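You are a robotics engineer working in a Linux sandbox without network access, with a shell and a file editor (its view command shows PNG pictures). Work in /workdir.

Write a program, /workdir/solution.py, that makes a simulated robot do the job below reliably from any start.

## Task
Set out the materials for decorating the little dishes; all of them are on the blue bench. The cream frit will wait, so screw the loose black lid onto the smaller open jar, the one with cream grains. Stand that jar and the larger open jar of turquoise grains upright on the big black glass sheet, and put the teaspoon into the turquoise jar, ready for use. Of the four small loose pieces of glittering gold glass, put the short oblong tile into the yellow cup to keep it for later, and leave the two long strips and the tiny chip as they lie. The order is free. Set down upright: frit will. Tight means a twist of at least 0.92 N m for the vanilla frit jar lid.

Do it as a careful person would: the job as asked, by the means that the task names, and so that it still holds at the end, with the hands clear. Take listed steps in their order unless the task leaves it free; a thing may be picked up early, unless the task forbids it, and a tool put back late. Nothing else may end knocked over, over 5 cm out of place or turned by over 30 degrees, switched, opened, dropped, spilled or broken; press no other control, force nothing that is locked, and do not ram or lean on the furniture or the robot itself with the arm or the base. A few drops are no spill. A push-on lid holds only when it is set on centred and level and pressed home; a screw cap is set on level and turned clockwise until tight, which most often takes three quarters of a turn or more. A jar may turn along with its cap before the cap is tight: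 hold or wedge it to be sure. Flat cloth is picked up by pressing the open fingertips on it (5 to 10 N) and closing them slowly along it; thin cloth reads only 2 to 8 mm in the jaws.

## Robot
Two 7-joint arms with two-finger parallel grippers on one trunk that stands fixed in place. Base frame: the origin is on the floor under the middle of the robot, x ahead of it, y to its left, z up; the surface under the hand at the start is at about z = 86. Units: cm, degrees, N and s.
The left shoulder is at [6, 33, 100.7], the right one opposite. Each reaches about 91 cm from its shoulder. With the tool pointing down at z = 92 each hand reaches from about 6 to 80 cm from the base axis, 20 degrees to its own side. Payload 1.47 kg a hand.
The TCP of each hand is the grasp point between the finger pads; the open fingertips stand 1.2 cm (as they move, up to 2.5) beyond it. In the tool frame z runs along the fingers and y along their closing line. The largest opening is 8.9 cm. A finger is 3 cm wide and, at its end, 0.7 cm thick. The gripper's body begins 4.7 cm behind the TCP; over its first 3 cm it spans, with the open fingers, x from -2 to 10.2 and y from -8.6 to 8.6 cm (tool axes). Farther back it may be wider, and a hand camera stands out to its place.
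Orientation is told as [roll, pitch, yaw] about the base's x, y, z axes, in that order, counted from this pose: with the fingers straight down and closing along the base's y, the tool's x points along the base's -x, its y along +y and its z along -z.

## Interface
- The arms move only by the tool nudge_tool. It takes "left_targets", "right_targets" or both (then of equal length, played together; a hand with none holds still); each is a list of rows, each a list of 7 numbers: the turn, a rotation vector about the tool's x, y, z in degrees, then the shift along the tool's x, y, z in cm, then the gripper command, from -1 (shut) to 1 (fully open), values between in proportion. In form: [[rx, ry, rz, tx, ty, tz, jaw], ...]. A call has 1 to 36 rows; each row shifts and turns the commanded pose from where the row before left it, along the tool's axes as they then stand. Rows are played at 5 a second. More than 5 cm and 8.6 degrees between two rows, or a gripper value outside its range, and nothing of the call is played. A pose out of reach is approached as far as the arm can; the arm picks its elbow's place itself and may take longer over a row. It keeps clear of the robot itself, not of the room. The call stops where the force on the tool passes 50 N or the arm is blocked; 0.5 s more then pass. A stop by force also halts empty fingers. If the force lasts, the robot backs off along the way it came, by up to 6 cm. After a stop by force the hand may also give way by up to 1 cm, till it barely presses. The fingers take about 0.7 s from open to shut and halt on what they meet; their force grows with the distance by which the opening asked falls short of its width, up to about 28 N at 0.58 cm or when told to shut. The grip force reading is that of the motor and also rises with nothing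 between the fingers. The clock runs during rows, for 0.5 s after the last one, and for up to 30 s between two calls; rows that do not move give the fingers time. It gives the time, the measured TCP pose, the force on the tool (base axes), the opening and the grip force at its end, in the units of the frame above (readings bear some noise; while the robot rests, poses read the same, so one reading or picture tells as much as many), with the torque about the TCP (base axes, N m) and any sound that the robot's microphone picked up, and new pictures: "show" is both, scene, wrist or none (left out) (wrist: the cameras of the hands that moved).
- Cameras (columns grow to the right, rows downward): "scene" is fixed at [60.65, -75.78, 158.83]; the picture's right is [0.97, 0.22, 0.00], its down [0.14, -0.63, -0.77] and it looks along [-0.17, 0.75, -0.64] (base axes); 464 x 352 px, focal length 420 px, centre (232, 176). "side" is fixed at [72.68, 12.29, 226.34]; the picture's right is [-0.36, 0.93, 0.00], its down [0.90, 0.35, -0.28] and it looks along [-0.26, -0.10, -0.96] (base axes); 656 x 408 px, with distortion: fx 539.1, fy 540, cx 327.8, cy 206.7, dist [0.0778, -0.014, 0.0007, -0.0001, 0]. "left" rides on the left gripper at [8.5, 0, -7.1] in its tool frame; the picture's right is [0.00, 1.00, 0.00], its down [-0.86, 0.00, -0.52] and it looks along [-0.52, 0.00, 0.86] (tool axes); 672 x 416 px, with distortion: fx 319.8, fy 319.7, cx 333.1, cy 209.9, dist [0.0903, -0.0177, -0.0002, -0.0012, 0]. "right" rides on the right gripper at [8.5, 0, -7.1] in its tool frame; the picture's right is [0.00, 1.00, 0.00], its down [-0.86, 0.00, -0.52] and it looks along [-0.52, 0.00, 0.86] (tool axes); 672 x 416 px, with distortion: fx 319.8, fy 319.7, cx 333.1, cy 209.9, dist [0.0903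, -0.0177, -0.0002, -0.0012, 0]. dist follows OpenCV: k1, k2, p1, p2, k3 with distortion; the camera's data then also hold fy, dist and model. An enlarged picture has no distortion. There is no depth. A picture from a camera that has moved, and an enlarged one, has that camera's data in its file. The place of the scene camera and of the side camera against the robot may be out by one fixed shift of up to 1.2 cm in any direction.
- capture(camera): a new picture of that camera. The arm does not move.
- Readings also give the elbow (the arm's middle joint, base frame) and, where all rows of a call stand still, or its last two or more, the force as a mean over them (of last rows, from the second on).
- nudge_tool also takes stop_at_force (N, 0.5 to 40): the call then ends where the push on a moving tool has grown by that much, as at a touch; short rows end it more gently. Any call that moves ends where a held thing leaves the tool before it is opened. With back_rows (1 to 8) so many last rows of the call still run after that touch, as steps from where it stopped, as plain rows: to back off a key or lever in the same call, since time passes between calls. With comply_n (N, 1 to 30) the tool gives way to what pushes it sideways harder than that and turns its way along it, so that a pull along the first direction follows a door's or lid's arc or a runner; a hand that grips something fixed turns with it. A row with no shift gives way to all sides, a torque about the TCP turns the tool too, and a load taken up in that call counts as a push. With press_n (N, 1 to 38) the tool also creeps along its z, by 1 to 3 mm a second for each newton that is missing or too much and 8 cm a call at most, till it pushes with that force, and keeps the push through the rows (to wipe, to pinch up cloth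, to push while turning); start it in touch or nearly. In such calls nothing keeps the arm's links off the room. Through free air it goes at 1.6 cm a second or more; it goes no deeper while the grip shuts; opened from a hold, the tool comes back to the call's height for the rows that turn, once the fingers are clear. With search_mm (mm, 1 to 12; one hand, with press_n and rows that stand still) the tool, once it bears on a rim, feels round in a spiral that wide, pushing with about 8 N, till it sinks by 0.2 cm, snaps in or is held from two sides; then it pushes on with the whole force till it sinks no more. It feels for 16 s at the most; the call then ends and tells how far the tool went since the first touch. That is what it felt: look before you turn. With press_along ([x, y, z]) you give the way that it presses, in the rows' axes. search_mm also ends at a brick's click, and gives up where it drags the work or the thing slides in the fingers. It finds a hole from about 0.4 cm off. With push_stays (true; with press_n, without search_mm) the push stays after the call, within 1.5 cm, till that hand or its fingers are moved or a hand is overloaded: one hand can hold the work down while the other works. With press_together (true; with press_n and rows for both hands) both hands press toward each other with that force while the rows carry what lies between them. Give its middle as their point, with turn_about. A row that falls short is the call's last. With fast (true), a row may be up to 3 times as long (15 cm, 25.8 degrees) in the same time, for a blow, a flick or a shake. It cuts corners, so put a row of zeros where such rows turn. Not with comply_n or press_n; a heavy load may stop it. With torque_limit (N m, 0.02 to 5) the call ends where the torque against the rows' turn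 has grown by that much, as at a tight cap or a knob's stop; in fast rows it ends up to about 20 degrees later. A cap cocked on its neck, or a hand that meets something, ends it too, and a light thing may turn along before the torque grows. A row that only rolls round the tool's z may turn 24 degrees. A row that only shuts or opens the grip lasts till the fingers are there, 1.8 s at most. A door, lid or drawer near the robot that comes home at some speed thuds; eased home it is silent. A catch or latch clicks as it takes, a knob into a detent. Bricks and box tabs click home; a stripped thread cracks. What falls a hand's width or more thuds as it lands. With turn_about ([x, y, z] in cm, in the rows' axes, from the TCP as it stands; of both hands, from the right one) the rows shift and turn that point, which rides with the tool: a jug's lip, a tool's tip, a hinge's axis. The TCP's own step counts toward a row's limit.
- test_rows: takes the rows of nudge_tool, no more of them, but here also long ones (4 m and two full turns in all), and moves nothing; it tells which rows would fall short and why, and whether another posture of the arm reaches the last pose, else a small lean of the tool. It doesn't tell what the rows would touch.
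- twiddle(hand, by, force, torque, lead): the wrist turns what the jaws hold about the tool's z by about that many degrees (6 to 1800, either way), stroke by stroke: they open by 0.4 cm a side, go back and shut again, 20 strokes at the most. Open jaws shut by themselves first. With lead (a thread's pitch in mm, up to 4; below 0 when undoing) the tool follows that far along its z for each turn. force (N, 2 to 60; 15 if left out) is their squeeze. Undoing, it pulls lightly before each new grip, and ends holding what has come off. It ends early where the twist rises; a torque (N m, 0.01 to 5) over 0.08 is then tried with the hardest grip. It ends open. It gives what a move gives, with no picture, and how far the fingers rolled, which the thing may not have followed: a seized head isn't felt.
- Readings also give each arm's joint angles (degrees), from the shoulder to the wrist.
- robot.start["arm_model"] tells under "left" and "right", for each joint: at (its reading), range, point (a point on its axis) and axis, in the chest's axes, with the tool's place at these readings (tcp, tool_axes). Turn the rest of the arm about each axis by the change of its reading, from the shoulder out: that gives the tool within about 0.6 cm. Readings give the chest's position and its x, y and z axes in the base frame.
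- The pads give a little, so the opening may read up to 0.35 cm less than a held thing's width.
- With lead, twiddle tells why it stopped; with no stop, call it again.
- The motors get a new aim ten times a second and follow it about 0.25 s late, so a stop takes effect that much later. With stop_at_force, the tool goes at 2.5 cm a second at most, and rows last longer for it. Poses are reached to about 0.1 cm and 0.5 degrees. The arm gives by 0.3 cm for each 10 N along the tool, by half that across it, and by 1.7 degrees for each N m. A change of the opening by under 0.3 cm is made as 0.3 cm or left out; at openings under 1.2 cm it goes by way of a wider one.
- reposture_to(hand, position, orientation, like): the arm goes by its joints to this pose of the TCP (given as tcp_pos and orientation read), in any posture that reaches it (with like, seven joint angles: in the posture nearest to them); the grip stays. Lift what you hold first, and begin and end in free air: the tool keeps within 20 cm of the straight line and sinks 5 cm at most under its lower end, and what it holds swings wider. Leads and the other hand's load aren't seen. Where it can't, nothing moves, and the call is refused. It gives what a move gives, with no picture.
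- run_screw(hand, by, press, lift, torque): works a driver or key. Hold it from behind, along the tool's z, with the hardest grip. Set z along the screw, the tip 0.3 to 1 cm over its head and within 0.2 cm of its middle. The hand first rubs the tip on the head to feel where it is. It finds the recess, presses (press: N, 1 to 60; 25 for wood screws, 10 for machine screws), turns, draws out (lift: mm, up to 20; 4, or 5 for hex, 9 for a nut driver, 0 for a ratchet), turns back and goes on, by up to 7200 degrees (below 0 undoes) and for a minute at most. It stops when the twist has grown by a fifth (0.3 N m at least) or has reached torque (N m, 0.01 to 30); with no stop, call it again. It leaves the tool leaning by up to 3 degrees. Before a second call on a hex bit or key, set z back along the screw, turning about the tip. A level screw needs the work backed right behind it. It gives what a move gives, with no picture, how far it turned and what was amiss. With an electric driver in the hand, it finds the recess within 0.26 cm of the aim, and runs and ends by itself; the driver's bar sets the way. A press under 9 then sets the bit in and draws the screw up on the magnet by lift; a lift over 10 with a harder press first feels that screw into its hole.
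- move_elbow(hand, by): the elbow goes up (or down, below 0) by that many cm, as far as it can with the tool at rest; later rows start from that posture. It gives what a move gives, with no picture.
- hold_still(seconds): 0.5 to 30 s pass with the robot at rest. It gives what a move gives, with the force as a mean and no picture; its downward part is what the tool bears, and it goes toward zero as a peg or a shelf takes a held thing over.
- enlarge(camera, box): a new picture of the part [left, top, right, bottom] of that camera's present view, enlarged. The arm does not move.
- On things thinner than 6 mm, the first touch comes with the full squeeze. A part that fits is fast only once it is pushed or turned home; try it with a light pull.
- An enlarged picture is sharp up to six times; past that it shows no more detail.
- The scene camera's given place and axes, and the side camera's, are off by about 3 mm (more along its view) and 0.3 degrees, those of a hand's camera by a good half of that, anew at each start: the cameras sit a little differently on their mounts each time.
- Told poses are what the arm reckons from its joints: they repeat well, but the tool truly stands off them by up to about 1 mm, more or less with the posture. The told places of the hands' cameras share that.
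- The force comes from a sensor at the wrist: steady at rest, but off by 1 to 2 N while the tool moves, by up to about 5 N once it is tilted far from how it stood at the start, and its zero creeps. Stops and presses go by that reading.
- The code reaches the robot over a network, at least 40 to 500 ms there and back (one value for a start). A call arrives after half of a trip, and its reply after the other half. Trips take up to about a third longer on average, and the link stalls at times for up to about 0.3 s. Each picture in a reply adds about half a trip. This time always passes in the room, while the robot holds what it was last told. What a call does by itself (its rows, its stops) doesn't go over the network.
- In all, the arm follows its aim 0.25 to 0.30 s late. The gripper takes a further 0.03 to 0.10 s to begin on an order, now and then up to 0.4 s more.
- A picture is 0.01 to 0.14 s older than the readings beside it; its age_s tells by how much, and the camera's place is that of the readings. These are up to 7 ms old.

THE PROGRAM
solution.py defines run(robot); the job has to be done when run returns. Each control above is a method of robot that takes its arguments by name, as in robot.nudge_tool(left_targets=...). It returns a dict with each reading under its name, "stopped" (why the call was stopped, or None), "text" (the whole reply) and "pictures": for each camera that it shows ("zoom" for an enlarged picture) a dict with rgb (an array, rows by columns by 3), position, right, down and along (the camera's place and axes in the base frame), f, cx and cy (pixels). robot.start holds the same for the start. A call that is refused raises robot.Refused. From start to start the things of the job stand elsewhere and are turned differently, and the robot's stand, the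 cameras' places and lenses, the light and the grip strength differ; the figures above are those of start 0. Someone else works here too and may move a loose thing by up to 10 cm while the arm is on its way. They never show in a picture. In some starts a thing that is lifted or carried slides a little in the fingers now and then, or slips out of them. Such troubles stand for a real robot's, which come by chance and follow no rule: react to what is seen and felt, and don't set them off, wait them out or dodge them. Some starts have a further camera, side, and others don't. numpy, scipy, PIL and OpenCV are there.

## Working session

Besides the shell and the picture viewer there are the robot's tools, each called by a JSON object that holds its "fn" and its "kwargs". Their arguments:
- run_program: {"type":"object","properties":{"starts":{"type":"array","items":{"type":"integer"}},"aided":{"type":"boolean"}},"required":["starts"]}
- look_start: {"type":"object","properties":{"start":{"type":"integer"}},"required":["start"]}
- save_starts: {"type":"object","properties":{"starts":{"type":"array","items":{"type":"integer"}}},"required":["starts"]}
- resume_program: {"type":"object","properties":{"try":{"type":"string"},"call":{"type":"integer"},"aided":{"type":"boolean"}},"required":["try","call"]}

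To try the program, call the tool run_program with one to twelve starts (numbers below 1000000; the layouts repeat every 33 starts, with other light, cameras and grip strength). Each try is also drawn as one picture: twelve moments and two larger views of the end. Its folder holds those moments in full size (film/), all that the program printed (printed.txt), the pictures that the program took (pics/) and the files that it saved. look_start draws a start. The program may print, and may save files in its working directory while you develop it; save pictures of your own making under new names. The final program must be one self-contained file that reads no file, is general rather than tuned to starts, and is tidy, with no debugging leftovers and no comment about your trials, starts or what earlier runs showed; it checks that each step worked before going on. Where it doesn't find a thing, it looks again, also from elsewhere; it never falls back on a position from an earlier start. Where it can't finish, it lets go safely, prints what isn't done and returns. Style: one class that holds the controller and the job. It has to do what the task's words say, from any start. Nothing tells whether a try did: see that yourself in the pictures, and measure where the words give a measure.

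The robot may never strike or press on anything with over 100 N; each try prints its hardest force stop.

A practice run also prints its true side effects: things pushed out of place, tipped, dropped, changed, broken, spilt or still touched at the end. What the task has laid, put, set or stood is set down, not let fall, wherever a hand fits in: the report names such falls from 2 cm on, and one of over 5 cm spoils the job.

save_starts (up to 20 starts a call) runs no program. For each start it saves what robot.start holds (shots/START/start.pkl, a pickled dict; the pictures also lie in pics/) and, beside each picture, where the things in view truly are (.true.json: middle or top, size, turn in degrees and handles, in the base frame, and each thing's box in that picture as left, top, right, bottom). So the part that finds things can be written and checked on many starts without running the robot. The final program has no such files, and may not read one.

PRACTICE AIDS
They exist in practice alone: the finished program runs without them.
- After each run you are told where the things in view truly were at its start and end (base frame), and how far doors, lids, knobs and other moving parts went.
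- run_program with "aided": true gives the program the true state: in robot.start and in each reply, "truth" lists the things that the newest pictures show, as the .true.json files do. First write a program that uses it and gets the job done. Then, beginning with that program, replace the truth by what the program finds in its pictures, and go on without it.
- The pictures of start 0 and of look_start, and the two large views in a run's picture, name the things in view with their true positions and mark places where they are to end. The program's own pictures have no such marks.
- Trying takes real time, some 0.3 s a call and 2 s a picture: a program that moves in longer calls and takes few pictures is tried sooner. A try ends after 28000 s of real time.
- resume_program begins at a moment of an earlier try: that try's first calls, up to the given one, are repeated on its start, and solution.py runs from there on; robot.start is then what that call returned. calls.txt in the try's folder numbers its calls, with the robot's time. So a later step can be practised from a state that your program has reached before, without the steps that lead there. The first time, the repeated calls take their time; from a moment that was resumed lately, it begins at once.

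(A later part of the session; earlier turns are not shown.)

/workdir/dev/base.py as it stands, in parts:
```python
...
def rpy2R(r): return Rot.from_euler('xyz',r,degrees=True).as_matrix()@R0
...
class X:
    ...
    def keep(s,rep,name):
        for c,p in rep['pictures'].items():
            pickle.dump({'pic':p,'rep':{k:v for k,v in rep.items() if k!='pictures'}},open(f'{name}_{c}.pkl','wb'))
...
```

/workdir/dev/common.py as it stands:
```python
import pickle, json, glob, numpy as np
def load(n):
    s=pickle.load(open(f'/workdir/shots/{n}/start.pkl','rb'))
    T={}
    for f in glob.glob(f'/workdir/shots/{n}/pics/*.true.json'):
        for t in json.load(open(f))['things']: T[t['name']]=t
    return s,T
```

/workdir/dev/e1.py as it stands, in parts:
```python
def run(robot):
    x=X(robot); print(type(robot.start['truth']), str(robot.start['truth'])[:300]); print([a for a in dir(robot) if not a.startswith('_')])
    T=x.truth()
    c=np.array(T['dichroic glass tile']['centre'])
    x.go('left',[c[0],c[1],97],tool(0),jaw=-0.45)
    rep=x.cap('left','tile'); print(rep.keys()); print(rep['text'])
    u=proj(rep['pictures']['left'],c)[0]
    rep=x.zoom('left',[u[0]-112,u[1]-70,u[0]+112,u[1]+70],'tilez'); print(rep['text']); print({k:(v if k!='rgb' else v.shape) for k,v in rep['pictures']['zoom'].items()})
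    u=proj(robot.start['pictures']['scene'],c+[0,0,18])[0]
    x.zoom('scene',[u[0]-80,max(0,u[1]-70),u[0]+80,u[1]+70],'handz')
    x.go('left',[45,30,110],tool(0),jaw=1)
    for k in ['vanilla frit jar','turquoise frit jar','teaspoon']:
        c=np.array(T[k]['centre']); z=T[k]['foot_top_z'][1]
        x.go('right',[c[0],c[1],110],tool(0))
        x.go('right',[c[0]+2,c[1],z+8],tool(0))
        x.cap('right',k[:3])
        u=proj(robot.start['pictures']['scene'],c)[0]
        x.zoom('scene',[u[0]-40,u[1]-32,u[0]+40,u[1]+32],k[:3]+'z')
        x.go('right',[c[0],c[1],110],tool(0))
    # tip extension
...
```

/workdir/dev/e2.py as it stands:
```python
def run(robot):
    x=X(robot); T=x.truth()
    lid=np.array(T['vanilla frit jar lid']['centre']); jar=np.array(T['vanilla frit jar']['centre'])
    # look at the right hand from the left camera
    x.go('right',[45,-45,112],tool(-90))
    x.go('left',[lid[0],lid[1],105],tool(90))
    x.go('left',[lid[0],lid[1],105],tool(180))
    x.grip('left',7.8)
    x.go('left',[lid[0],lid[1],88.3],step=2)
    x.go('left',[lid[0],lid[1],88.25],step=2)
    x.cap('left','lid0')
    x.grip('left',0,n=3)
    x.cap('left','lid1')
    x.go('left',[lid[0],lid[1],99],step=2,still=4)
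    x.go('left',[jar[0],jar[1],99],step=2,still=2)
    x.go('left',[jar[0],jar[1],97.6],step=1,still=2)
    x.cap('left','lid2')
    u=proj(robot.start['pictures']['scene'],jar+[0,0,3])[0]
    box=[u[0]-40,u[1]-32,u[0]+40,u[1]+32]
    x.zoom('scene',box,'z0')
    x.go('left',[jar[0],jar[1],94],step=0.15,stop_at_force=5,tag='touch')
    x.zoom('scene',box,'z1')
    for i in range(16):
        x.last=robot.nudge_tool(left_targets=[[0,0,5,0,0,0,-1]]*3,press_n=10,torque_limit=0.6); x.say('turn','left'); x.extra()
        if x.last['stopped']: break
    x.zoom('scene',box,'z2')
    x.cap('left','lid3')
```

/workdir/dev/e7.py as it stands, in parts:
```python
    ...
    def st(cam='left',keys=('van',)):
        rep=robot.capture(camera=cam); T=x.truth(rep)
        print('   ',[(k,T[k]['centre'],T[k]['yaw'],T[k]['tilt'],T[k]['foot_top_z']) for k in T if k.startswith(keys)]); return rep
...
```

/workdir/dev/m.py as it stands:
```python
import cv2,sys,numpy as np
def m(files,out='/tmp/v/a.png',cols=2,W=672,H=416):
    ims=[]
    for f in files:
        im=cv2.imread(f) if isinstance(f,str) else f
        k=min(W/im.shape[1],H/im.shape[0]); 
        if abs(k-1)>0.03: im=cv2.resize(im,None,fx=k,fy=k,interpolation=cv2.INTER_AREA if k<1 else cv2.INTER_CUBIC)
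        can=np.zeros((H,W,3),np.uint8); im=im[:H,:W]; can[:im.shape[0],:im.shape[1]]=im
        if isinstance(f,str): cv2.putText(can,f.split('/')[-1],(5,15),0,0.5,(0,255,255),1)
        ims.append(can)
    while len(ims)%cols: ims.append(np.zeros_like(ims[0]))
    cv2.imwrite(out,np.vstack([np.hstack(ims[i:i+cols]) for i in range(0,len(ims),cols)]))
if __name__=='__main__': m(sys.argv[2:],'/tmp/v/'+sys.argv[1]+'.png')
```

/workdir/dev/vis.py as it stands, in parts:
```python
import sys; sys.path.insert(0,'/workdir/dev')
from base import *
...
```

```bash
cd /workdir; mkdir -p src; cat > src/a_head.py <<'E'
"""Set out the frit jars, the teaspoon and the gold tile for decorating the dishes."""
import itertools

import cv2
import numpy as np
from scipy.ndimage import gaussian_filter1d
from scipy.optimize import minimize
from scipy.spatial.transform import Rotation

UP = np.array([0.0, 0.0, 1.0])
FINGERS_DOWN = np.diag([-1.0, 1.0, -1.0])
BENCH = 86.0
GLASS = 0.3
OPEN = 8.87
WORK_AREA = (21.0, 88.0, -72.0, 76.0)

# Sizes in cm. "circle" is the radius and height of the edge or collar ring that marks the thing.
ROUND = {
    "cup": dict(radius=3.4, height=5.5, circle=(3.33, 5.5)),
    "lid": dict(radius=3.35, height=1.6, circle=(3.28, 1.6)),
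    "turquoise": dict(radius=4.0, height=11.0, circle=(3.41, 9.25), ring=1),
    "vanilla": dict(radius=3.7, height=9.0, circle=(3.12, 7.2), ring=-1),
    "closed": dict(radius=3.7, height=9.4, circle=(3.28, 9.4)),
}
TILE_LENGTH, TILE_WIDTH = 2.8, 1.8
SPOON_LENGTH = 14.0
SPOON_OUTLINE = ([-7.0, -6.7, -5.5, -3.0, 0.0, 2.0, 2.5, 3.3, 4.5, 5.8, 6.6, 7.0],
                 [0.1, 0.42, 0.46, 0.36, 0.22, 0.22, 0.7, 1.25, 1.45, 1.2, 0.7, 0.2])


def unit(heading):
    """Level unit vector toward a heading in degrees."""
    return np.array([np.cos(np.radians(heading)), np.sin(np.radians(heading)), 0.0])


def at(place, z):
    return np.array([place[0], place[1], z], float)


def apart(a, b):
    """Level distance between two places."""
    return float(np.hypot(a[0] - b[0], a[1] - b[1]))


def wrap(angle):
    return (angle + 180.0) % 360.0 - 180.0


def aim(heading, lean=0.0):
    """Tool axes with the camera toward heading and the fingers leaning to the camera's side."""
    return Rotation.from_euler("yz", [lean, heading + 180.0], degrees=True).as_matrix() @ FINGERS_DOWN


def tip_reach(width):
    """How far the fingertips stand beyond the TCP at an opening."""
    return float(np.interp(width, [0, 2.5, 3.5, 5, 6.7, 7.4, OPEN], [2.45, 2.47, 2.42, 2.27, 1.91, 1.7, 1.18]))


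def hand_boxes(width):
    """The hand as boxes (x0, x1, y0, y1, z0, z1) in the tool frame: the fingers first, then the rest."""
    half, tip = width / 2, tip_reach(width)
    finger = [(-1.5, 1.5, half, half + 0.75, tip - 2.0, tip),
              (-1.5, 1.5, half, half + 1.5, tip - 5.0, tip - 2.0),
              (-1.0, 1.0, half, half / 2 + 6.4, -7.7, tip - 5.0)]
    mirrored = [(a, b, -d, -c, e, f) for a, b, c, d, e, f in finger]
    return finger + mirrored + [(-2.2, 2.2, -5.2, 5.2, -8.0, -4.7), (-3.8, 3.8, -5.2, 5.2, -15.0, -8.0),
                                (7.0, 10.7, -1.4, 1.4, -9.3, -5.6), (3.8, 7.0, -0.6, 0.6, -12.0, -8.0),
                                (-5.5, -3.8, -2.0, 2.0, -12.0, -8.0), (-4.3, 4.3, -4.3, 4.3, -29.0, -15.0)]


def box_points(box, spacing=1.6):
    axes = [np.linspace(lo, hi, int(np.ceil((hi - lo) / spacing)) + 1) for lo, hi in zip(box[::2], box[1::2])]
    return np.array(list(itertools.product(*axes)))


def project(view, points):
    """Pixel columns and rows of points in the base frame; far outside the picture where there are none."""
    rel = np.asarray(points, np.float32) - np.float32(view["position"])
    depth = rel @ np.float32(view["along"])
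    scale = 1 / np.maximum(depth, 0.5)
    x, y = rel @ np.float32(view["right"]) * scale, rel @ np.float32(view["down"]) * scale
    unseen = (depth < 0.5) | (x * x + y * y > 3.0)
    k1, k2, p1, p2, k3 = (float(k) for k in view.get("dist", np.zeros(5)))
    r2 = np.minimum(x * x + y * y, 3.0)
    gain = 1 + r2 * (k1 + r2 * (k2 + r2 * k3))
    u = view["cx"] + view["f"] * (x * gain + 2 * p1 * x * y + p2 * (r2 + 2 * x * x))
    v = view["cy"] + view.get("fy", view["f"]) * (y * gain + 2 * p2 * x * y + p1 * (r2 + 2 * y * y))
    return np.where(unseen, -99, u).astype(np.float32), np.where(unseen, -99, v).astype(np.float32)


def sample(view, image, points):
    """Values of an image of this view at a two-dimensional array of points; zero outside it."""
    return cv2.remap(np.asarray(image, np.float32), *project(view, points), cv2.INTER_LINEAR)


def level_grid(area, step, z):
    """Points of a level plane, rows along x and columns along y."""
    xs, ys = np.meshgrid(np.arange(area[0], area[1], step), np.arange(area[2], area[3], step), indexing="ij")
    return np.dstack([xs, ys, np.full_like(xs, z)]).astype(np.float32)


def around(place, reach):
    return (place[0] - reach, place[0] + reach, place[1] - reach, place[1] + reach)


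def offsets(reach, step):
    """The x and y of a square kernel's cells."""
    line = np.arange(-round(reach / step), round(reach / step) + 1) * step
    return np.meshgrid(line, line, indexing="ij")


def mean_under(image, kernel):
    kernel = np.asarray(kernel, np.float32)
    return cv2.filter2D(image, -1, kernel / kernel.sum(), borderType=cv2.BORDER_CONSTANT)


def ramp(value, low, high):
    return np.clip((value - low) / (high - low), 0.0, 1.0)


E
cat > src/c_vision.py <<'E'
    # ---------------------------------------------------------------- seeing

    def develop(self, hand, picture):
        """Add to a hand camera's picture its colours, taken against the blue of the bench, and where the fingers are."""
        view = dict(picture)
        rgb = cv2.GaussianBlur(np.float32(picture["rgb"]), (0, 0), 0.7) + 8
        blue = (rgb[..., 2] > 1.15 * rgb[..., :2].max(axis=2)) & (rgb[..., 2] > 60)
        if hand not in self.bench_colour or blue.mean() > 0.3:
            self.bench_colour[hand] = np.median(rgb[blue] if blue.any() else rgb.reshape(-1, 3), axis=0)
        view["colour"] = rgb / self.bench_colour[hand]
        red, green, light = np.moveaxis(np.log(view["colour"]), 2, 0)
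        red, green = red - light, green - light
        grain = np.sqrt(cv2.blur((light - cv2.blur(light, (7, 7))) ** 2, (5, 5)))
        view["warmth"] = red
        view["not bench"] = ramp(np.maximum(red, green), 0.12, 0.38)
        view["gold"] = ramp(red, 1.05, 1.5)
        view["turquoise"] = ramp(green - red, 0.1, 0.25) * ramp(green, 0.25, 0.4)
        view["cream"] = ramp(red, 0.55, 0.7) * ramp(red, 1.4, 1.1) * ramp(light, -1.6, -1.3) * ramp(grain, 0.04, 0.09)
        view["plain dark"] = (ramp(abs(red - 0.5), 0.3, 0.2) * ramp(light, -0.2, -0.4) * ramp(grain, 0.12, 0.06))
        view["black"] = ramp(light, -1.0, -1.3) * ramp(red, 1.3, 1.0)
        view["free"] = np.ones(red.shape, np.float32)
        position, axes = self.pose(hand)
        for box in hand_boxes(self.width(hand))[:6]:
            grown = np.array(box) + np.tile([-0.25, 0.25], 3)
            pixels = np.column_stack(project(view, position + box_points(grown, 0.8) @ axes.T))
            pixels = pixels[pixels[:, 1] > 0]
            if len(pixels) > 2:
                cv2.fillConvexPoly(view["free"], cv2.convexHull(np.int32(pixels)), 0.0)
        return view

    def find(self, view, name, area=WORK_AREA):
        """Where this view shows the named thing, as a dict with its "place" and the "score" of the match; else None."""
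        if name == "tile":
            return self.find_tile(view, area)
        if name == "spoon":
            return self.find_spoon(view, area)
        return self.find_round(view, name, area)

    def find_round(self, view, name, area):
        """Search for the thing's circle where the colours suit it, then fit the circle."""
        step = 0.15
        radius, height = ROUND[name]["circle"]
        area = np.array(area) + [-7, 7, -7, 7]
        grid = level_grid(area, step, self.foot_height(name) + height)
        x, y = offsets(6.0, step)
        distance = np.hypot(x, y) + 1e-6

        def share(colour, z, inner, outer):
            plane = level_grid(area, step, self.foot_height(name) + z)
            part = (distance > inner) & (distance < outer)
            seen = mean_under(sample(view, view["free"], plane), part)
            return mean_under(sample(view, view[colour] * view["free"], plane), part) / np.maximum(seen, 0.5)

        if name == "cup":
            suits = ramp(share("gold", height, 0, 3.0), 0.55, 0.85)
        elif name == "turquoise":
            suits = ramp(share("turquoise", 4.0, 0, 3.5), 0.04, 0.2)
        elif name == "vanilla":
            suits = ramp(share("cream", 3.0, 0, 3.2), 0.12, 0.4) * ramp(share("plain dark", 9.4, 0, 3.0), 0.7, 0.5)
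        elif name == "closed":
            suits = ramp(share("plain dark", height, 0, 2.8), 0.55, 0.8) * ramp(share("cream", 2.5, 0, 3.6), 0.01, 0.05)
        else:
            suits = ramp(share("plain dark", height, 0, 2.8), 0.55, 0.8) * ramp(share("plain dark", height, 4.3, 5.5), 0.6, 0.35)
        flat = cv2.GaussianBlur(sample(view, np.log(view["colour"] + 0.2), grid), (0, 0), 0.7)
        free = cv2.erode(sample(view, view["free"], grid), np.ones((5, 5))) > 0.99
        along_x, along_y = np.gradient(flat, axis=(0, 1))
        tensor = [(along_x * along_x).sum(2), (along_x * along_y).sum(2), (along_y * along_y).sum(2)]
        weight = free / (tensor[0] + tensor[2] + 0.004)
        band = abs(distance - radius) < (0.25 if "ring" in ROUND[name] else 0.15)
        roundness = sum(cv2.filter2D(np.float32(part * weight), -1, np.float32(band * turn / distance ** 2 / band.sum()))
                        for part, turn in zip(tensor, (x * x - y * y, 4 * x * y, y * y - x * x)))
        score = (roundness * suits)[40:-40, 40:-40].copy()
        for _ in range(3):
            row, column = np.unravel_index(score.argmax(), score.shape)
            if score[row, column] < 0.12:
                break
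            found = self.fit_circle(view, name, grid[row + 40, column + 40])
            if found:
                return dict(found, score=found["score"] * float(suits[row + 40, column + 40]))
            score[max(row - 5, 0):row + 6, max(column - 5, 0):column + 6] = 0
        return None

    @staticmethod
    def fit_circle(view, name, centre, least=0.5):
        """Fit the thing's circle near a centre, ray by ray; None unless that share of it is seen."""
        radius, ring = ROUND[name]["circle"][0], ROUND[name].get("ring")
        rays = np.array([unit(angle) for angle in range(0, 360, 4)])
        step = 0.02
        steps = np.arange(-45, 46) * step
        centre, design = np.array(centre, float), np.column_stack([rays[:, :2], np.ones(len(rays))])
        for window in (0.45, 0.3, 0.2):
            points = centre + rays[:, None] * (radius + steps)[None, :, None]
            lines = gaussian_filter1d(sample(view, view["colour"], points), 2.0, axis=1)
            lines = gaussian_filter1d(lines, 0.7, axis=0, mode="wrap")
            if ring:
                line = ring * (lines[..., 0] - 0.35 * lines[..., 2])
                response = line - (np.roll(line, 16, axis=1) + np.roll(line, -16, axis=1)) / 2
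                response = gaussian_filter1d(response, 3.0, axis=1)
            else:
                response = np.linalg.norm(np.roll(lines, 5, axis=1) - np.roll(lines, -5, axis=1), axis=2) / 2
            inside = abs(steps) <= window
            peak = response[:, inside].argmax(axis=1)
            miss = steps[inside][peak]
            usable = ((response[:, inside].max(axis=1) > 0.035) & (abs(miss) < window - step)
                      & (sample(view, view["free"], points[:, 30:61]).min(axis=1) > 0.99))
            fit = np.zeros(3)
            for scale in (0.4, 0.25, 0.15, 0.12, 0.12):
                weight = usable * np.maximum(1 - ((miss - design @ fit) / scale) ** 2, 0) ** 2
                fit = np.linalg.solve(design.T * weight @ design + np.diag([0.1, 0.1, 6.0]), design.T * weight @ miss)
            centre[:2] += fit[:2]
        share = float(np.mean(usable & (abs(miss - design @ fit) < 0.12)))
        if share < least or abs(fit[2]) > 0.13:
            return None
        return dict(place=centre[:2], score=share, grown=fit[2])

    def find_spoon(self, view, area):
        """Match the spoon's outline against whatever is not bench; "heading" points from the handle to the bowl."""
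        def outline(along, across):
            half = np.interp(along, *SPOON_OUTLINE, left=-9, right=-9)
            beyond = np.maximum(abs(across) - np.maximum(half, 0), abs(along) - SPOON_LENGTH / 2)
            inner = abs(across) < np.maximum(half - 0.1, 0.15 * (half > 0))
            return inner & (along < 2.2), inner & (along >= 2.2), (beyond > 0.5) & (beyond < 1.3)

        step = 0.25
        grid = level_grid(np.array(area) + [-9, 9, -9, 9], step, BENCH + 0.7)
        steel = view["not bench"] * (1 - view["gold"]) * view["free"]
        flat, beside = sample(view, steel, grid), sample(view, view["not bench"] * view["free"], grid)
        x, y = offsets(8.5, step)
        best = (0.0, None, None)
        for heading in range(0, 360, 6):
            c, s, _ = unit(heading)
            handle, bowl, margin = outline(x * c + y * s, y * c - x * s)
            score = np.minimum(mean_under(flat, handle) + 0.15, mean_under(flat, bowl)) - 1.5 * mean_under(beside, margin)
            cell = np.unravel_index(score.argmax(), score.shape)
            if score[cell] > best[0]:
                best = (score[cell], grid[cell], heading)
        if best[0] < 0.3:
            return None
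        along, across = np.meshgrid(np.arange(-8.4, 8.5, 0.1), np.arange(-2.8, 2.85, 0.1), indexing="ij")
        handle, bowl, margin = outline(along, across)
        beyond = ~(handle | bowl) & (abs(across) < np.interp(along, *SPOON_OUTLINE) + 0.6) & (abs(along) < 7.7)
        height = np.interp(along, [-7, -5, 2, 7], [0.2, 0.3, 1.1, 1.1])

        def cover(pose):
            points = (at(pose, BENCH) + along[..., None] * unit(pose[2]) + across[..., None] * unit(pose[2] + 90)
                      + height[..., None] * UP)
            return sample(view, steel, points)

        start = np.array([*best[1][:2], best[2]], float)
        weights = 2.0 * handle + bowl - beyond
        pose = minimize(lambda p: -(cover(p) * weights).sum(), start, method="Nelder-Mead",
                        options=dict(initial_simplex=start + np.vstack([np.zeros(3), np.diag([0.3, 0.3, 3])]),
                                     xatol=0.02, fatol=0.5)).x
        seen = cover(pose)
        score = min(seen[handle].mean() + 0.15, seen[bowl].mean()) - 1.5 * seen[margin].mean()
        return dict(place=pose[:2], heading=wrap(pose[2]), score=float(score)) if score > 0.45 else None

    def find_tile(self, view, area):
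        """Match a gold oblong of the tile's size that has little gold about it; "heading" is along its length."""
        def beyond(along, across):
            return np.maximum(abs(along) - TILE_LENGTH / 2, abs(across) - TILE_WIDTH / 2)

        step, top = 0.1, BENCH + 2 * GLASS
        gold = view["gold"] * view["free"]
        coarse = level_grid(area, 0.4, top)
        x, y = offsets(3.2, 0.4)
        flat = sample(view, gold, coarse)
        likely = mean_under(flat, np.hypot(x, y) < 1.0) - mean_under(flat, abs(np.hypot(x, y) - 2.6) < 0.6)
        x, y = offsets(2.5, step)
        best = (0.0, None, None)
        for _ in range(4):
            row, column = np.unravel_index(likely.argmax(), likely.shape)
            if likely[row, column] < 0.25:
                break
            likely[max(row - 4, 0):row + 5, max(column - 4, 0):column + 5] = 0
            grid = level_grid(around(coarse[row, column], 5.0), step, top)
            flat = sample(view, gold, grid)
            for heading in range(0, 180, 6):
                c, s, _ = unit(heading)
                out = beyond(x * c + y * s, y * c - x * s)
                score = (mean_under(flat, out < -0.1) - mean_under(flat, (out > 0.2) & (out < 0.7)))[25:-25, 25:-25]
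                cell = np.unravel_index(score.argmax(), score.shape)
                if score[cell] > best[0]:
                    best = (score[cell], grid[25:-25, 25:-25][cell], heading)
        if best[0] < 0.62:
            return None
        along, across = offsets(2.0, 0.04)
        weights = -np.tanh(beyond(along, across) / 0.06) * (abs(beyond(along, across)) < 0.3)
        shine = np.clip(view["colour"][..., 0] - view["colour"][..., 2], 0, None) * view["free"]

        def cover(pose):
            return sample(view, shine, at(pose, top) + along[..., None] * unit(pose[2]) + across[..., None] * unit(pose[2] + 90))

        start = np.array([*best[1][:2], best[2]], float)
        full = 0.85 * np.median(cover(start)[beyond(along, across) < -0.2])
        pose = minimize(lambda p: -(np.minimum(cover(p) / full, 1) * weights).sum(), start, method="Nelder-Mead",
                        options=dict(initial_simplex=start + np.vstack([np.zeros(3), np.diag([0.1, 0.1, 3])]),
                                     xatol=0.005, fatol=0.1)).x
        return dict(place=pose[:2], heading=wrap(pose[2]), score=float(best[0]))

E
cat > dev/vt.py <<'E'
import sys,time; sys.path.insert(0,'/workdir/dev')
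from common import load
from base import rpy2R
from m import m
src=open('/workdir/src/a_head.py').read()+'''
class V:
    def __init__(s,rep): s.rep=rep; s.bench_colour={}
    def pose(s,h): return np.array(s.rep[h+'_tcp_pos']),rpy2R(s.rep[h+'_orientation'])
    def width(s,h): return s.rep[h+'_gripper_width']
    def foot_height(s,n): return BENCH
'''+open('/workdir/src/c_vision.py').read()
exec(src)
N={'cup':'frit cup','lid':'vanilla frit jar lid','turquoise':'turquoise frit jar','vanilla':'vanilla frit jar','spoon':'teaspoon','tile':'dichroic glass tile','closed':None}
if __name__=='__main__':
    names=sys.argv[1].split(','); st={k:[] for k in names}; tm={k:0 for k in names}
    for n in range(int(sys.argv[2]) if len(sys.argv)>2 else 40):
        s,T=load(n); v=V(s)
        for cam in('left','right'):
            view=v.develop(cam,s['pictures'][cam])
            for k in names:
                t0=time.time(); f=v.find(view,k); tm[k]+=time.time()-t0
                t=T.get(N[k]); vis=False
                if t:
                    c=np.array(t['centre']); r=7 if k=='spoon' else 1.5 if k=='tile' else 3.4
                    P=np.array([[c+unit(a)*r+UP*(ROUND[k]['circle'][1]+86-c[2] if k in ROUND else 0) for a in ([t['yaw'],t['yaw']+180] if k=='spoon' else range(0,360,30))]])
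                    vis=sample(view,view['free'],P).mean()
                if f is None:
                    if vis>0.8: print(n,cam,k,'MISS vis',round(float(vis),2),t['centre'])
                    continue
                e=f['place']-t['centre'][:2] if t else np.array([99,99])
                de=wrap(f['heading']-t['yaw']) if 'heading' in f else 0
                if k=='tile': de=wrap(2*de)/2
                if np.hypot(*e)>0.8 or abs(de)>10: print(n,cam,k,'FALSE',f,t and t['centre'],'vis',vis)
                else: st[k].append([*e,de,f['score'],f.get('grown',0)])
    np.set_printoptions(precision=2,suppress=True)
    for k,a in st.items():
        a=np.array(a)
        if len(a): print(k,len(a),'mean',a.mean(0),'sd',a.std(0),'minscore',np.percentile(a[:,3],[0,10]),'time',round(tm[k]/80,2))
E
python3 dev/vt.py cup,lid,turquoise,vanilla,closed,tile,spoon 2>&1 | tail -70
```

```text
12 right tile FALSE {'place': array([66.00485055,  4.77957652]), 'heading': np.float64(1.2420589163052114), 'score': 0.7416286468505859} [66.3, 8.7, 86.4] vis 0.0
13 left tile FALSE {'place': array([66.59936416, 19.43924946]), 'heading': np.float64(132.20328161844395), 'score': 0.8131487369537354} [71.3, 18.7, 86.4] vis 1.0
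13 right tile FALSE {'place': array([71.09602108, 14.68362477]), 'heading': np.float64(0.7514301463596951), 'score': 0.731461763381958} [71.3, 18.7, 86.4] vis 0.0
14 left tile FALSE {'place': array([62.65693386, 19.71872338]), 'heading': np.float64(126.66031591925878), 'score': 0.8085061311721802} [66.3, 18.7, 86.4] vis 1.0
14 left spoon FALSE {'place': array([24.82502742, -4.59595939]), 'heading': np.float64(92.08429036471205), 'score': 0.45978695154190063} [49.7, -20.1, 86.7] vis 0.5
14 right tile FALSE {'place': array([65.26750283, 15.38070923]), 'heading': np.float64(42.539130361488844), 'score': 0.7768029570579529} [66.3, 18.7, 86.4] vis 0.0
15 left tile FALSE {'place': array([61.59906443, 13.96088513]), 'heading': np.float64(131.16726132715576), 'score': 0.8045164346694946} [66.3, 13.7, 86.4] vis 1.0
15 left spoon FALSE {'place': array([73.24523886, 40.59586488]), 'heading': np.float64(0.3806889386895591), 'score': 0.4735434055328369} [36.2, -48.8, 86.7] vis 0.0
15 right tile FALSE {'place': array([62.22786638, 15.02777444]), 'heading': np.float64(129.6225378035499), 'score': 0.8905273079872131} [66.3, 13.7, 86.4] vis 0.0
16 left tile FALSE {'place': array([66.95371644, 14.51664067]), 'heading': np.float64(131.46621706711846), 'score': 0.8049177527427673} [71.3, 13.7, 86.4] vis 1.0
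16 right tile FALSE {'place': array([71.14374744,  9.68102321]), 'heading': np.float64(-0.3542817780597147), 'score': 0.751248836517334} [71.3, 13.7, 86.4] vis 0.0
17 left vanilla FALSE {'place': array([28.80485381, 12.65478718]), 'score': 0.5777777777777777, 'grown': np.float64(0.006113774879648488)} [29.5, 11.1, 90.5] vis 1.0
17 left tile FALSE {'place': array([61.97734046,  9.85952999]), 'heading': np.float64(126.48839618405287), 'score': 0.7954277992248535} [66.3, 8.7, 86.4] vis 1.0
17 left spoon FALSE {'place': array([90.87966278, -1.31363239]), 'heading': np.float64(-94.51364344724493), 'score': 0.45944228768348694} [27.6, -14.4, 86.7] vis 0.5
17 right tile FALSE {'place': array([62.10081489,  9.5004556 ]), 'heading': np.float64(129.22527106013763), 'score': 0.805336594581604} [66.3, 8.7, 86.4] vis 1.0
18 left tile FALSE {'place': array([61.95903368, 14.71342233]), 'heading': np.float64(126.55162110562043), 'score': 0.7865563035011292} [66.3, 13.7, 86.4] vis 1.0
18 left spoon FALSE {'place': array([91.43942109, -2.11484648]), 'heading': np.float64(97.010173334657), 'score': 0.5514000654220581} [45.8, -27.9, 86.7] vis 0.0
18 right tile FALSE {'place': array([62.5569395 , 14.45143437]), 'heading': np.float64(125.8748947217299), 'score': 0.9544917941093445} [66.3, 13.7, 86.4] vis 0.0
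19 left tile FALSE {'place': array([61.63372992, 14.45296597]), 'heading': np.float64(131.6461772670777), 'score': 0.8202536702156067} [66.3, 13.7, 86.4] vis 1.0
19 left spoon FALSE {'place': array([60.36878998, 17.98269667]), 'heading': np.float64(-175.31088989726481), 'score': 0.4873243570327759} [39.6, -47.2, 86.7] vis 0.0
19 right tile FALSE {'place': array([62.45358941, 13.23592078]), 'heading': np.float64(127.17185150468868), 'score': 0.840722918510437} [66.3, 13.7, 86.4] vis 0.33333334
20 left tile FALSE {'place': array([61.86412666, 14.63707777]), 'heading': np.float64(124.98906609966741), 'score': 0.818984866142273} [66.3, 13.7, 86.4] vis 1.0
20 right vanilla MISS vis 1.0 [46.7, 2.6, 90.5]
20 right tile FALSE {'place': array([87.15839312, 59.49190196]), 'heading': np.float64(116.41174535785427), 'score': 0.7259989976882935} [66.3, 13.7, 86.4] vis 0.0
21 left tile FALSE {'place': array([61.96866117, 19.26931579]), 'heading': np.float64(128.05955796140006), 'score': 0.8108866810798645} [66.3, 18.7, 86.4] vis 1.0
21 right tile FALSE {'place': array([61.80645152, 19.45590752]), 'heading': np.float64(132.26190587754365), 'score': 0.8183019161224365} [66.3, 18.7, 86.4] vis 1.0
22 left tile FALSE {'place': array([62.31468555, 19.74601464]), 'heading': np.float64(128.9037581857259), 'score': 0.7960964441299438} [66.3, 18.7, 86.4] vis 1.0
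22 right tile FALSE {'place': array([61.93061368, 19.60794194]), 'heading': np.float64(128.88488222950411), 'score': 0.8224743604660034} [66.3, 18.7, 86.4] vis 0.8638509
23 left tile FALSE {'place': array([62.26460322,  9.45127581]), 'heading': np.float64(127.76426653232323), 'score': 0.815898597240448} [66.3, 8.7, 86.4] vis 1.0
23 right tile FALSE {'place': array([87.51276323, 47.21033352]), 'heading': np.float64(25.917705821978075), 'score': 0.7828320264816284} [66.3, 8.7, 86.4] vis 0.0
24 left tile FALSE {'place': array([67.05036152, 14.59080069]), 'heading': np.float64(132.69962480597349), 'score': 0.8077929019927979} [71.3, 13.7, 86.4] vis 1.0
25 left tile FALSE {'place': array([62.53607251, 19.76984509]), 'heading': np.float64(127.50718105312092), 'score': 0.8054270148277283} [66.3, 18.7, 86.4] vis 1.0
25 right tile FALSE {'place': array([61.89232418, 19.27469525]), 'heading': np.float64(129.53796869129513), 'score': 0.8298215270042419} [66.3, 18.7, 86.4] vis 0.34375
26 left tile FALSE {'place': array([67.48242164, 14.69180926]), 'heading': np.float64(126.33705660583831), 'score': 0.7933865189552307} [71.3, 13.7, 86.4] vis 1.0
27 left tile FALSE {'place': array([62.05334824, 14.30449706]), 'heading': np.float64(132.07200509953248), 'score': 0.8189533352851868} [66.3, 13.7, 86.4] vis 1.0
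27 right closed FALSE {'place': array([38.40930417,  7.40182792]), 'score': 0.2824629465738932, 'grown': np.float64(-0.02973243526784898)} None vis False
27 right tile FALSE {'place': array([65.89416457, 13.7224396 ]), 'heading': np.float64(40.67438703490242), 'score': 0.8573037385940552} [66.3, 13.7, 86.4] vis 0.63151044
28 left tile FALSE {'place': array([62.42963843, 14.50550275]), 'heading': np.float64(129.21495924665453), 'score': 0.8058109283447266} [66.3, 13.7, 86.4] vis 1.0
28 right tile FALSE {'place': array([62.05543773, 14.47248978]), 'heading': np.float64(124.33786548875764), 'score': 0.8219425082206726} [66.3, 13.7, 86.4] vis 0.40364584
29 left tile FALSE {'place': array([62.20190994, 19.59544427]), 'heading': np.float64(130.79381416960598), 'score': 0.8141310214996338} [66.3, 18.7, 86.4] vis 1.0
29 left spoon FALSE {'place': array([24.57475367, 32.36386273]), 'heading': np.float64(-89.21717450456191), 'score': 0.5845295190811157} [37.4, -19.0, 86.7] vis 0.5
29 right tile FALSE {'place': array([62.18179146, 20.045275  ]), 'heading': np.float64(126.79229887610848), 'score': 0.8278965353965759} [66.3, 18.7, 86.4] vis 0.5833333
30 left tile FALSE {'place': array([61.9401361 , 14.07540061]), 'heading': np.float64(132.1834709322639), 'score': 0.8045090436935425} [66.3, 13.7, 86.4] vis 1.0
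30 left spoon FALSE {'place': array([92.31745229, -2.47232796]), 'heading': np.float64(96.264736395667), 'score': 0.524287223815918} [34.0, -36.1, 86.7] vis 0.0
30 right tile FALSE {'place': array([63.25853939, 13.53129887]), 'heading': np.float64(128.56966276372373), 'score': 0.8306145071983337} [66.3, 13.7, 86.4] vis 0.40983072
31 left tile FALSE {'place': array([66.88295494,  9.23026973]), 'heading': np.float64(131.12007971600906), 'score': 0.8072188496589661} [71.3, 8.7, 86.4] vis 1.0
32 left tile FALSE {'place': array([61.89801019, 19.57241812]), 'heading': np.float64(126.14485979505531), 'score': 0.8023906946182251} [66.3, 18.7, 86.4] vis 1.0
32 right tile FALSE {'place': array([65.96487783, 14.93666401]), 'heading': np.float64(1.394737907616019), 'score': 0.7832244634628296} [66.3, 18.7, 86.4] vis 0.0
33 left tile FALSE {'place': array([62.30598264, 19.58985331]), 'heading': np.float64(131.22014729286497), 'score': 0.8082540035247803} [66.3, 18.7, 86.4] vis 1.0
33 right tile FALSE {'place': array([62.20151568, 19.51621838]), 'heading': np.float64(125.98349018754857), 'score': 0.827049732208252} [66.3, 18.7, 86.4] vis 0.8203125
34 left tile FALSE {'place': array([62.09406957, 14.58552855]), 'heading': np.float64(132.21525535354135), 'score': 0.8179065585136414} [66.3, 13.7, 86.4] vis 1.0
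34 right closed FALSE {'place': array([38.12515882,  7.6351504 ]), 'score': 0.3738454394870334, 'grown': np.float64(-0.029181994120451762)} None vis False
34 right tile FALSE {'place': array([66.22636943, 14.60388908]), 'heading': np.float64(38.66378634533862), 'score': 0.8454848527908325} [66.3, 13.7, 86.4] vis 0.5
35 left tile FALSE {'place': array([61.8027575, 14.6477903]), 'heading': np.float64(130.73995859223305), 'score': 0.8175072073936462} [66.3, 13.7, 86.4] vis 1.0
35 right tile FALSE {'place': array([62.84844034, 13.63003217]), 'heading': np.float64(128.68376108545664), 'score': 0.8427283763885498} [66.3, 13.7, 86.4] vis 0.33333334
36 left tile FALSE {'place': array([61.93768417,  9.42956565]), 'heading': np.float64(131.72665259092332), 'score': 0.8016045093536377} [66.3, 8.7, 86.4] vis 1.0
36 right tile FALSE {'place': array([36.67912962, 23.57099335]), 'heading': np.float64(29.18147838878579), 'score': 0.7634713053703308} [66.3, 8.7, 86.4] vis 0.0
37 left tile FALSE {'place': array([85.94006219, 52.76322646]), 'heading': np.float64(42.70018177191318), 'score': 0.8680731654167175} [66.3, 8.7, 86.4] vis 1.0
37 left spoon FALSE {'place': array([60.47237689, 13.01504777]), 'heading': np.float64(-175.16558232350303), 'score': 0.4597376585006714} [45.6, -47.3, 86.7] vis 0.0
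38 left tile FALSE {'place': array([62.0601181 , 19.58154028]), 'heading': np.float64(124.44001325001932), 'score': 0.8111578822135925} [66.3, 18.7, 86.4] vis 1.0
38 left spoon FALSE {'place': array([24.66568428, 32.39773514]), 'heading': np.float64(-89.8427174126681), 'score': 0.571611762046814} [39.4, -42.9, 86.7] vis 0.0
38 right tile FALSE {'place': array([61.99783794, 19.33657819]), 'heading': np.float64(131.75250811085306), 'score': 0.830433189868927} [66.3, 18.7, 86.4] vis 0.41666666
39 left tile FALSE {'place': array([61.72283909, 14.52264889]), 'heading': np.float64(132.11372228407322), 'score': 0.8112961053848267} [66.3, 13.7, 86.4] vis 1.0
39 right tile FALSE {'place': array([62.87263976, 14.72748532]), 'heading': np.float64(128.68592872991587), 'score': 0.8158383369445801} [66.3, 13.7, 86.4] vis 0.6458333
cup 44 mean [ 0.   -0.02  0.    0.75  0.02] sd [0.2  0.24 0.   0.2  0.05] minscore [0.22 0.39] time 0.15
lid 78 mean [-0.08 -0.01  0.    0.89  0.01] sd [0.2  0.18 0.   0.04 0.02] minscore [0.71 0.84] time 0.2
turquoise 67 mean [-0.02 -0.05  0.    0.94  0.01] sd [0.2  0.2  0.   0.12 0.03] minscore [0.54 0.76] time 0.15
vanilla 74 mean [-0.05  0.01  0.    0.8   0.04] sd [0.21 0.17 0.   0.12 0.02] minscore [0.5  0.63] time 0.2
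tile 1 mean [ 0.06 -0.48  0.37  0.71  0.  ] sd [0. 0. 0. 0. 0.] minscore [0.71 0.71] time 0.2
spoon 43 mean [-0.09 -0.05  0.11  0.92  0.  ] sd [0.21 0.22 0.5  0.1  0.  ] minscore [0.5  0.81] time 1.81
```

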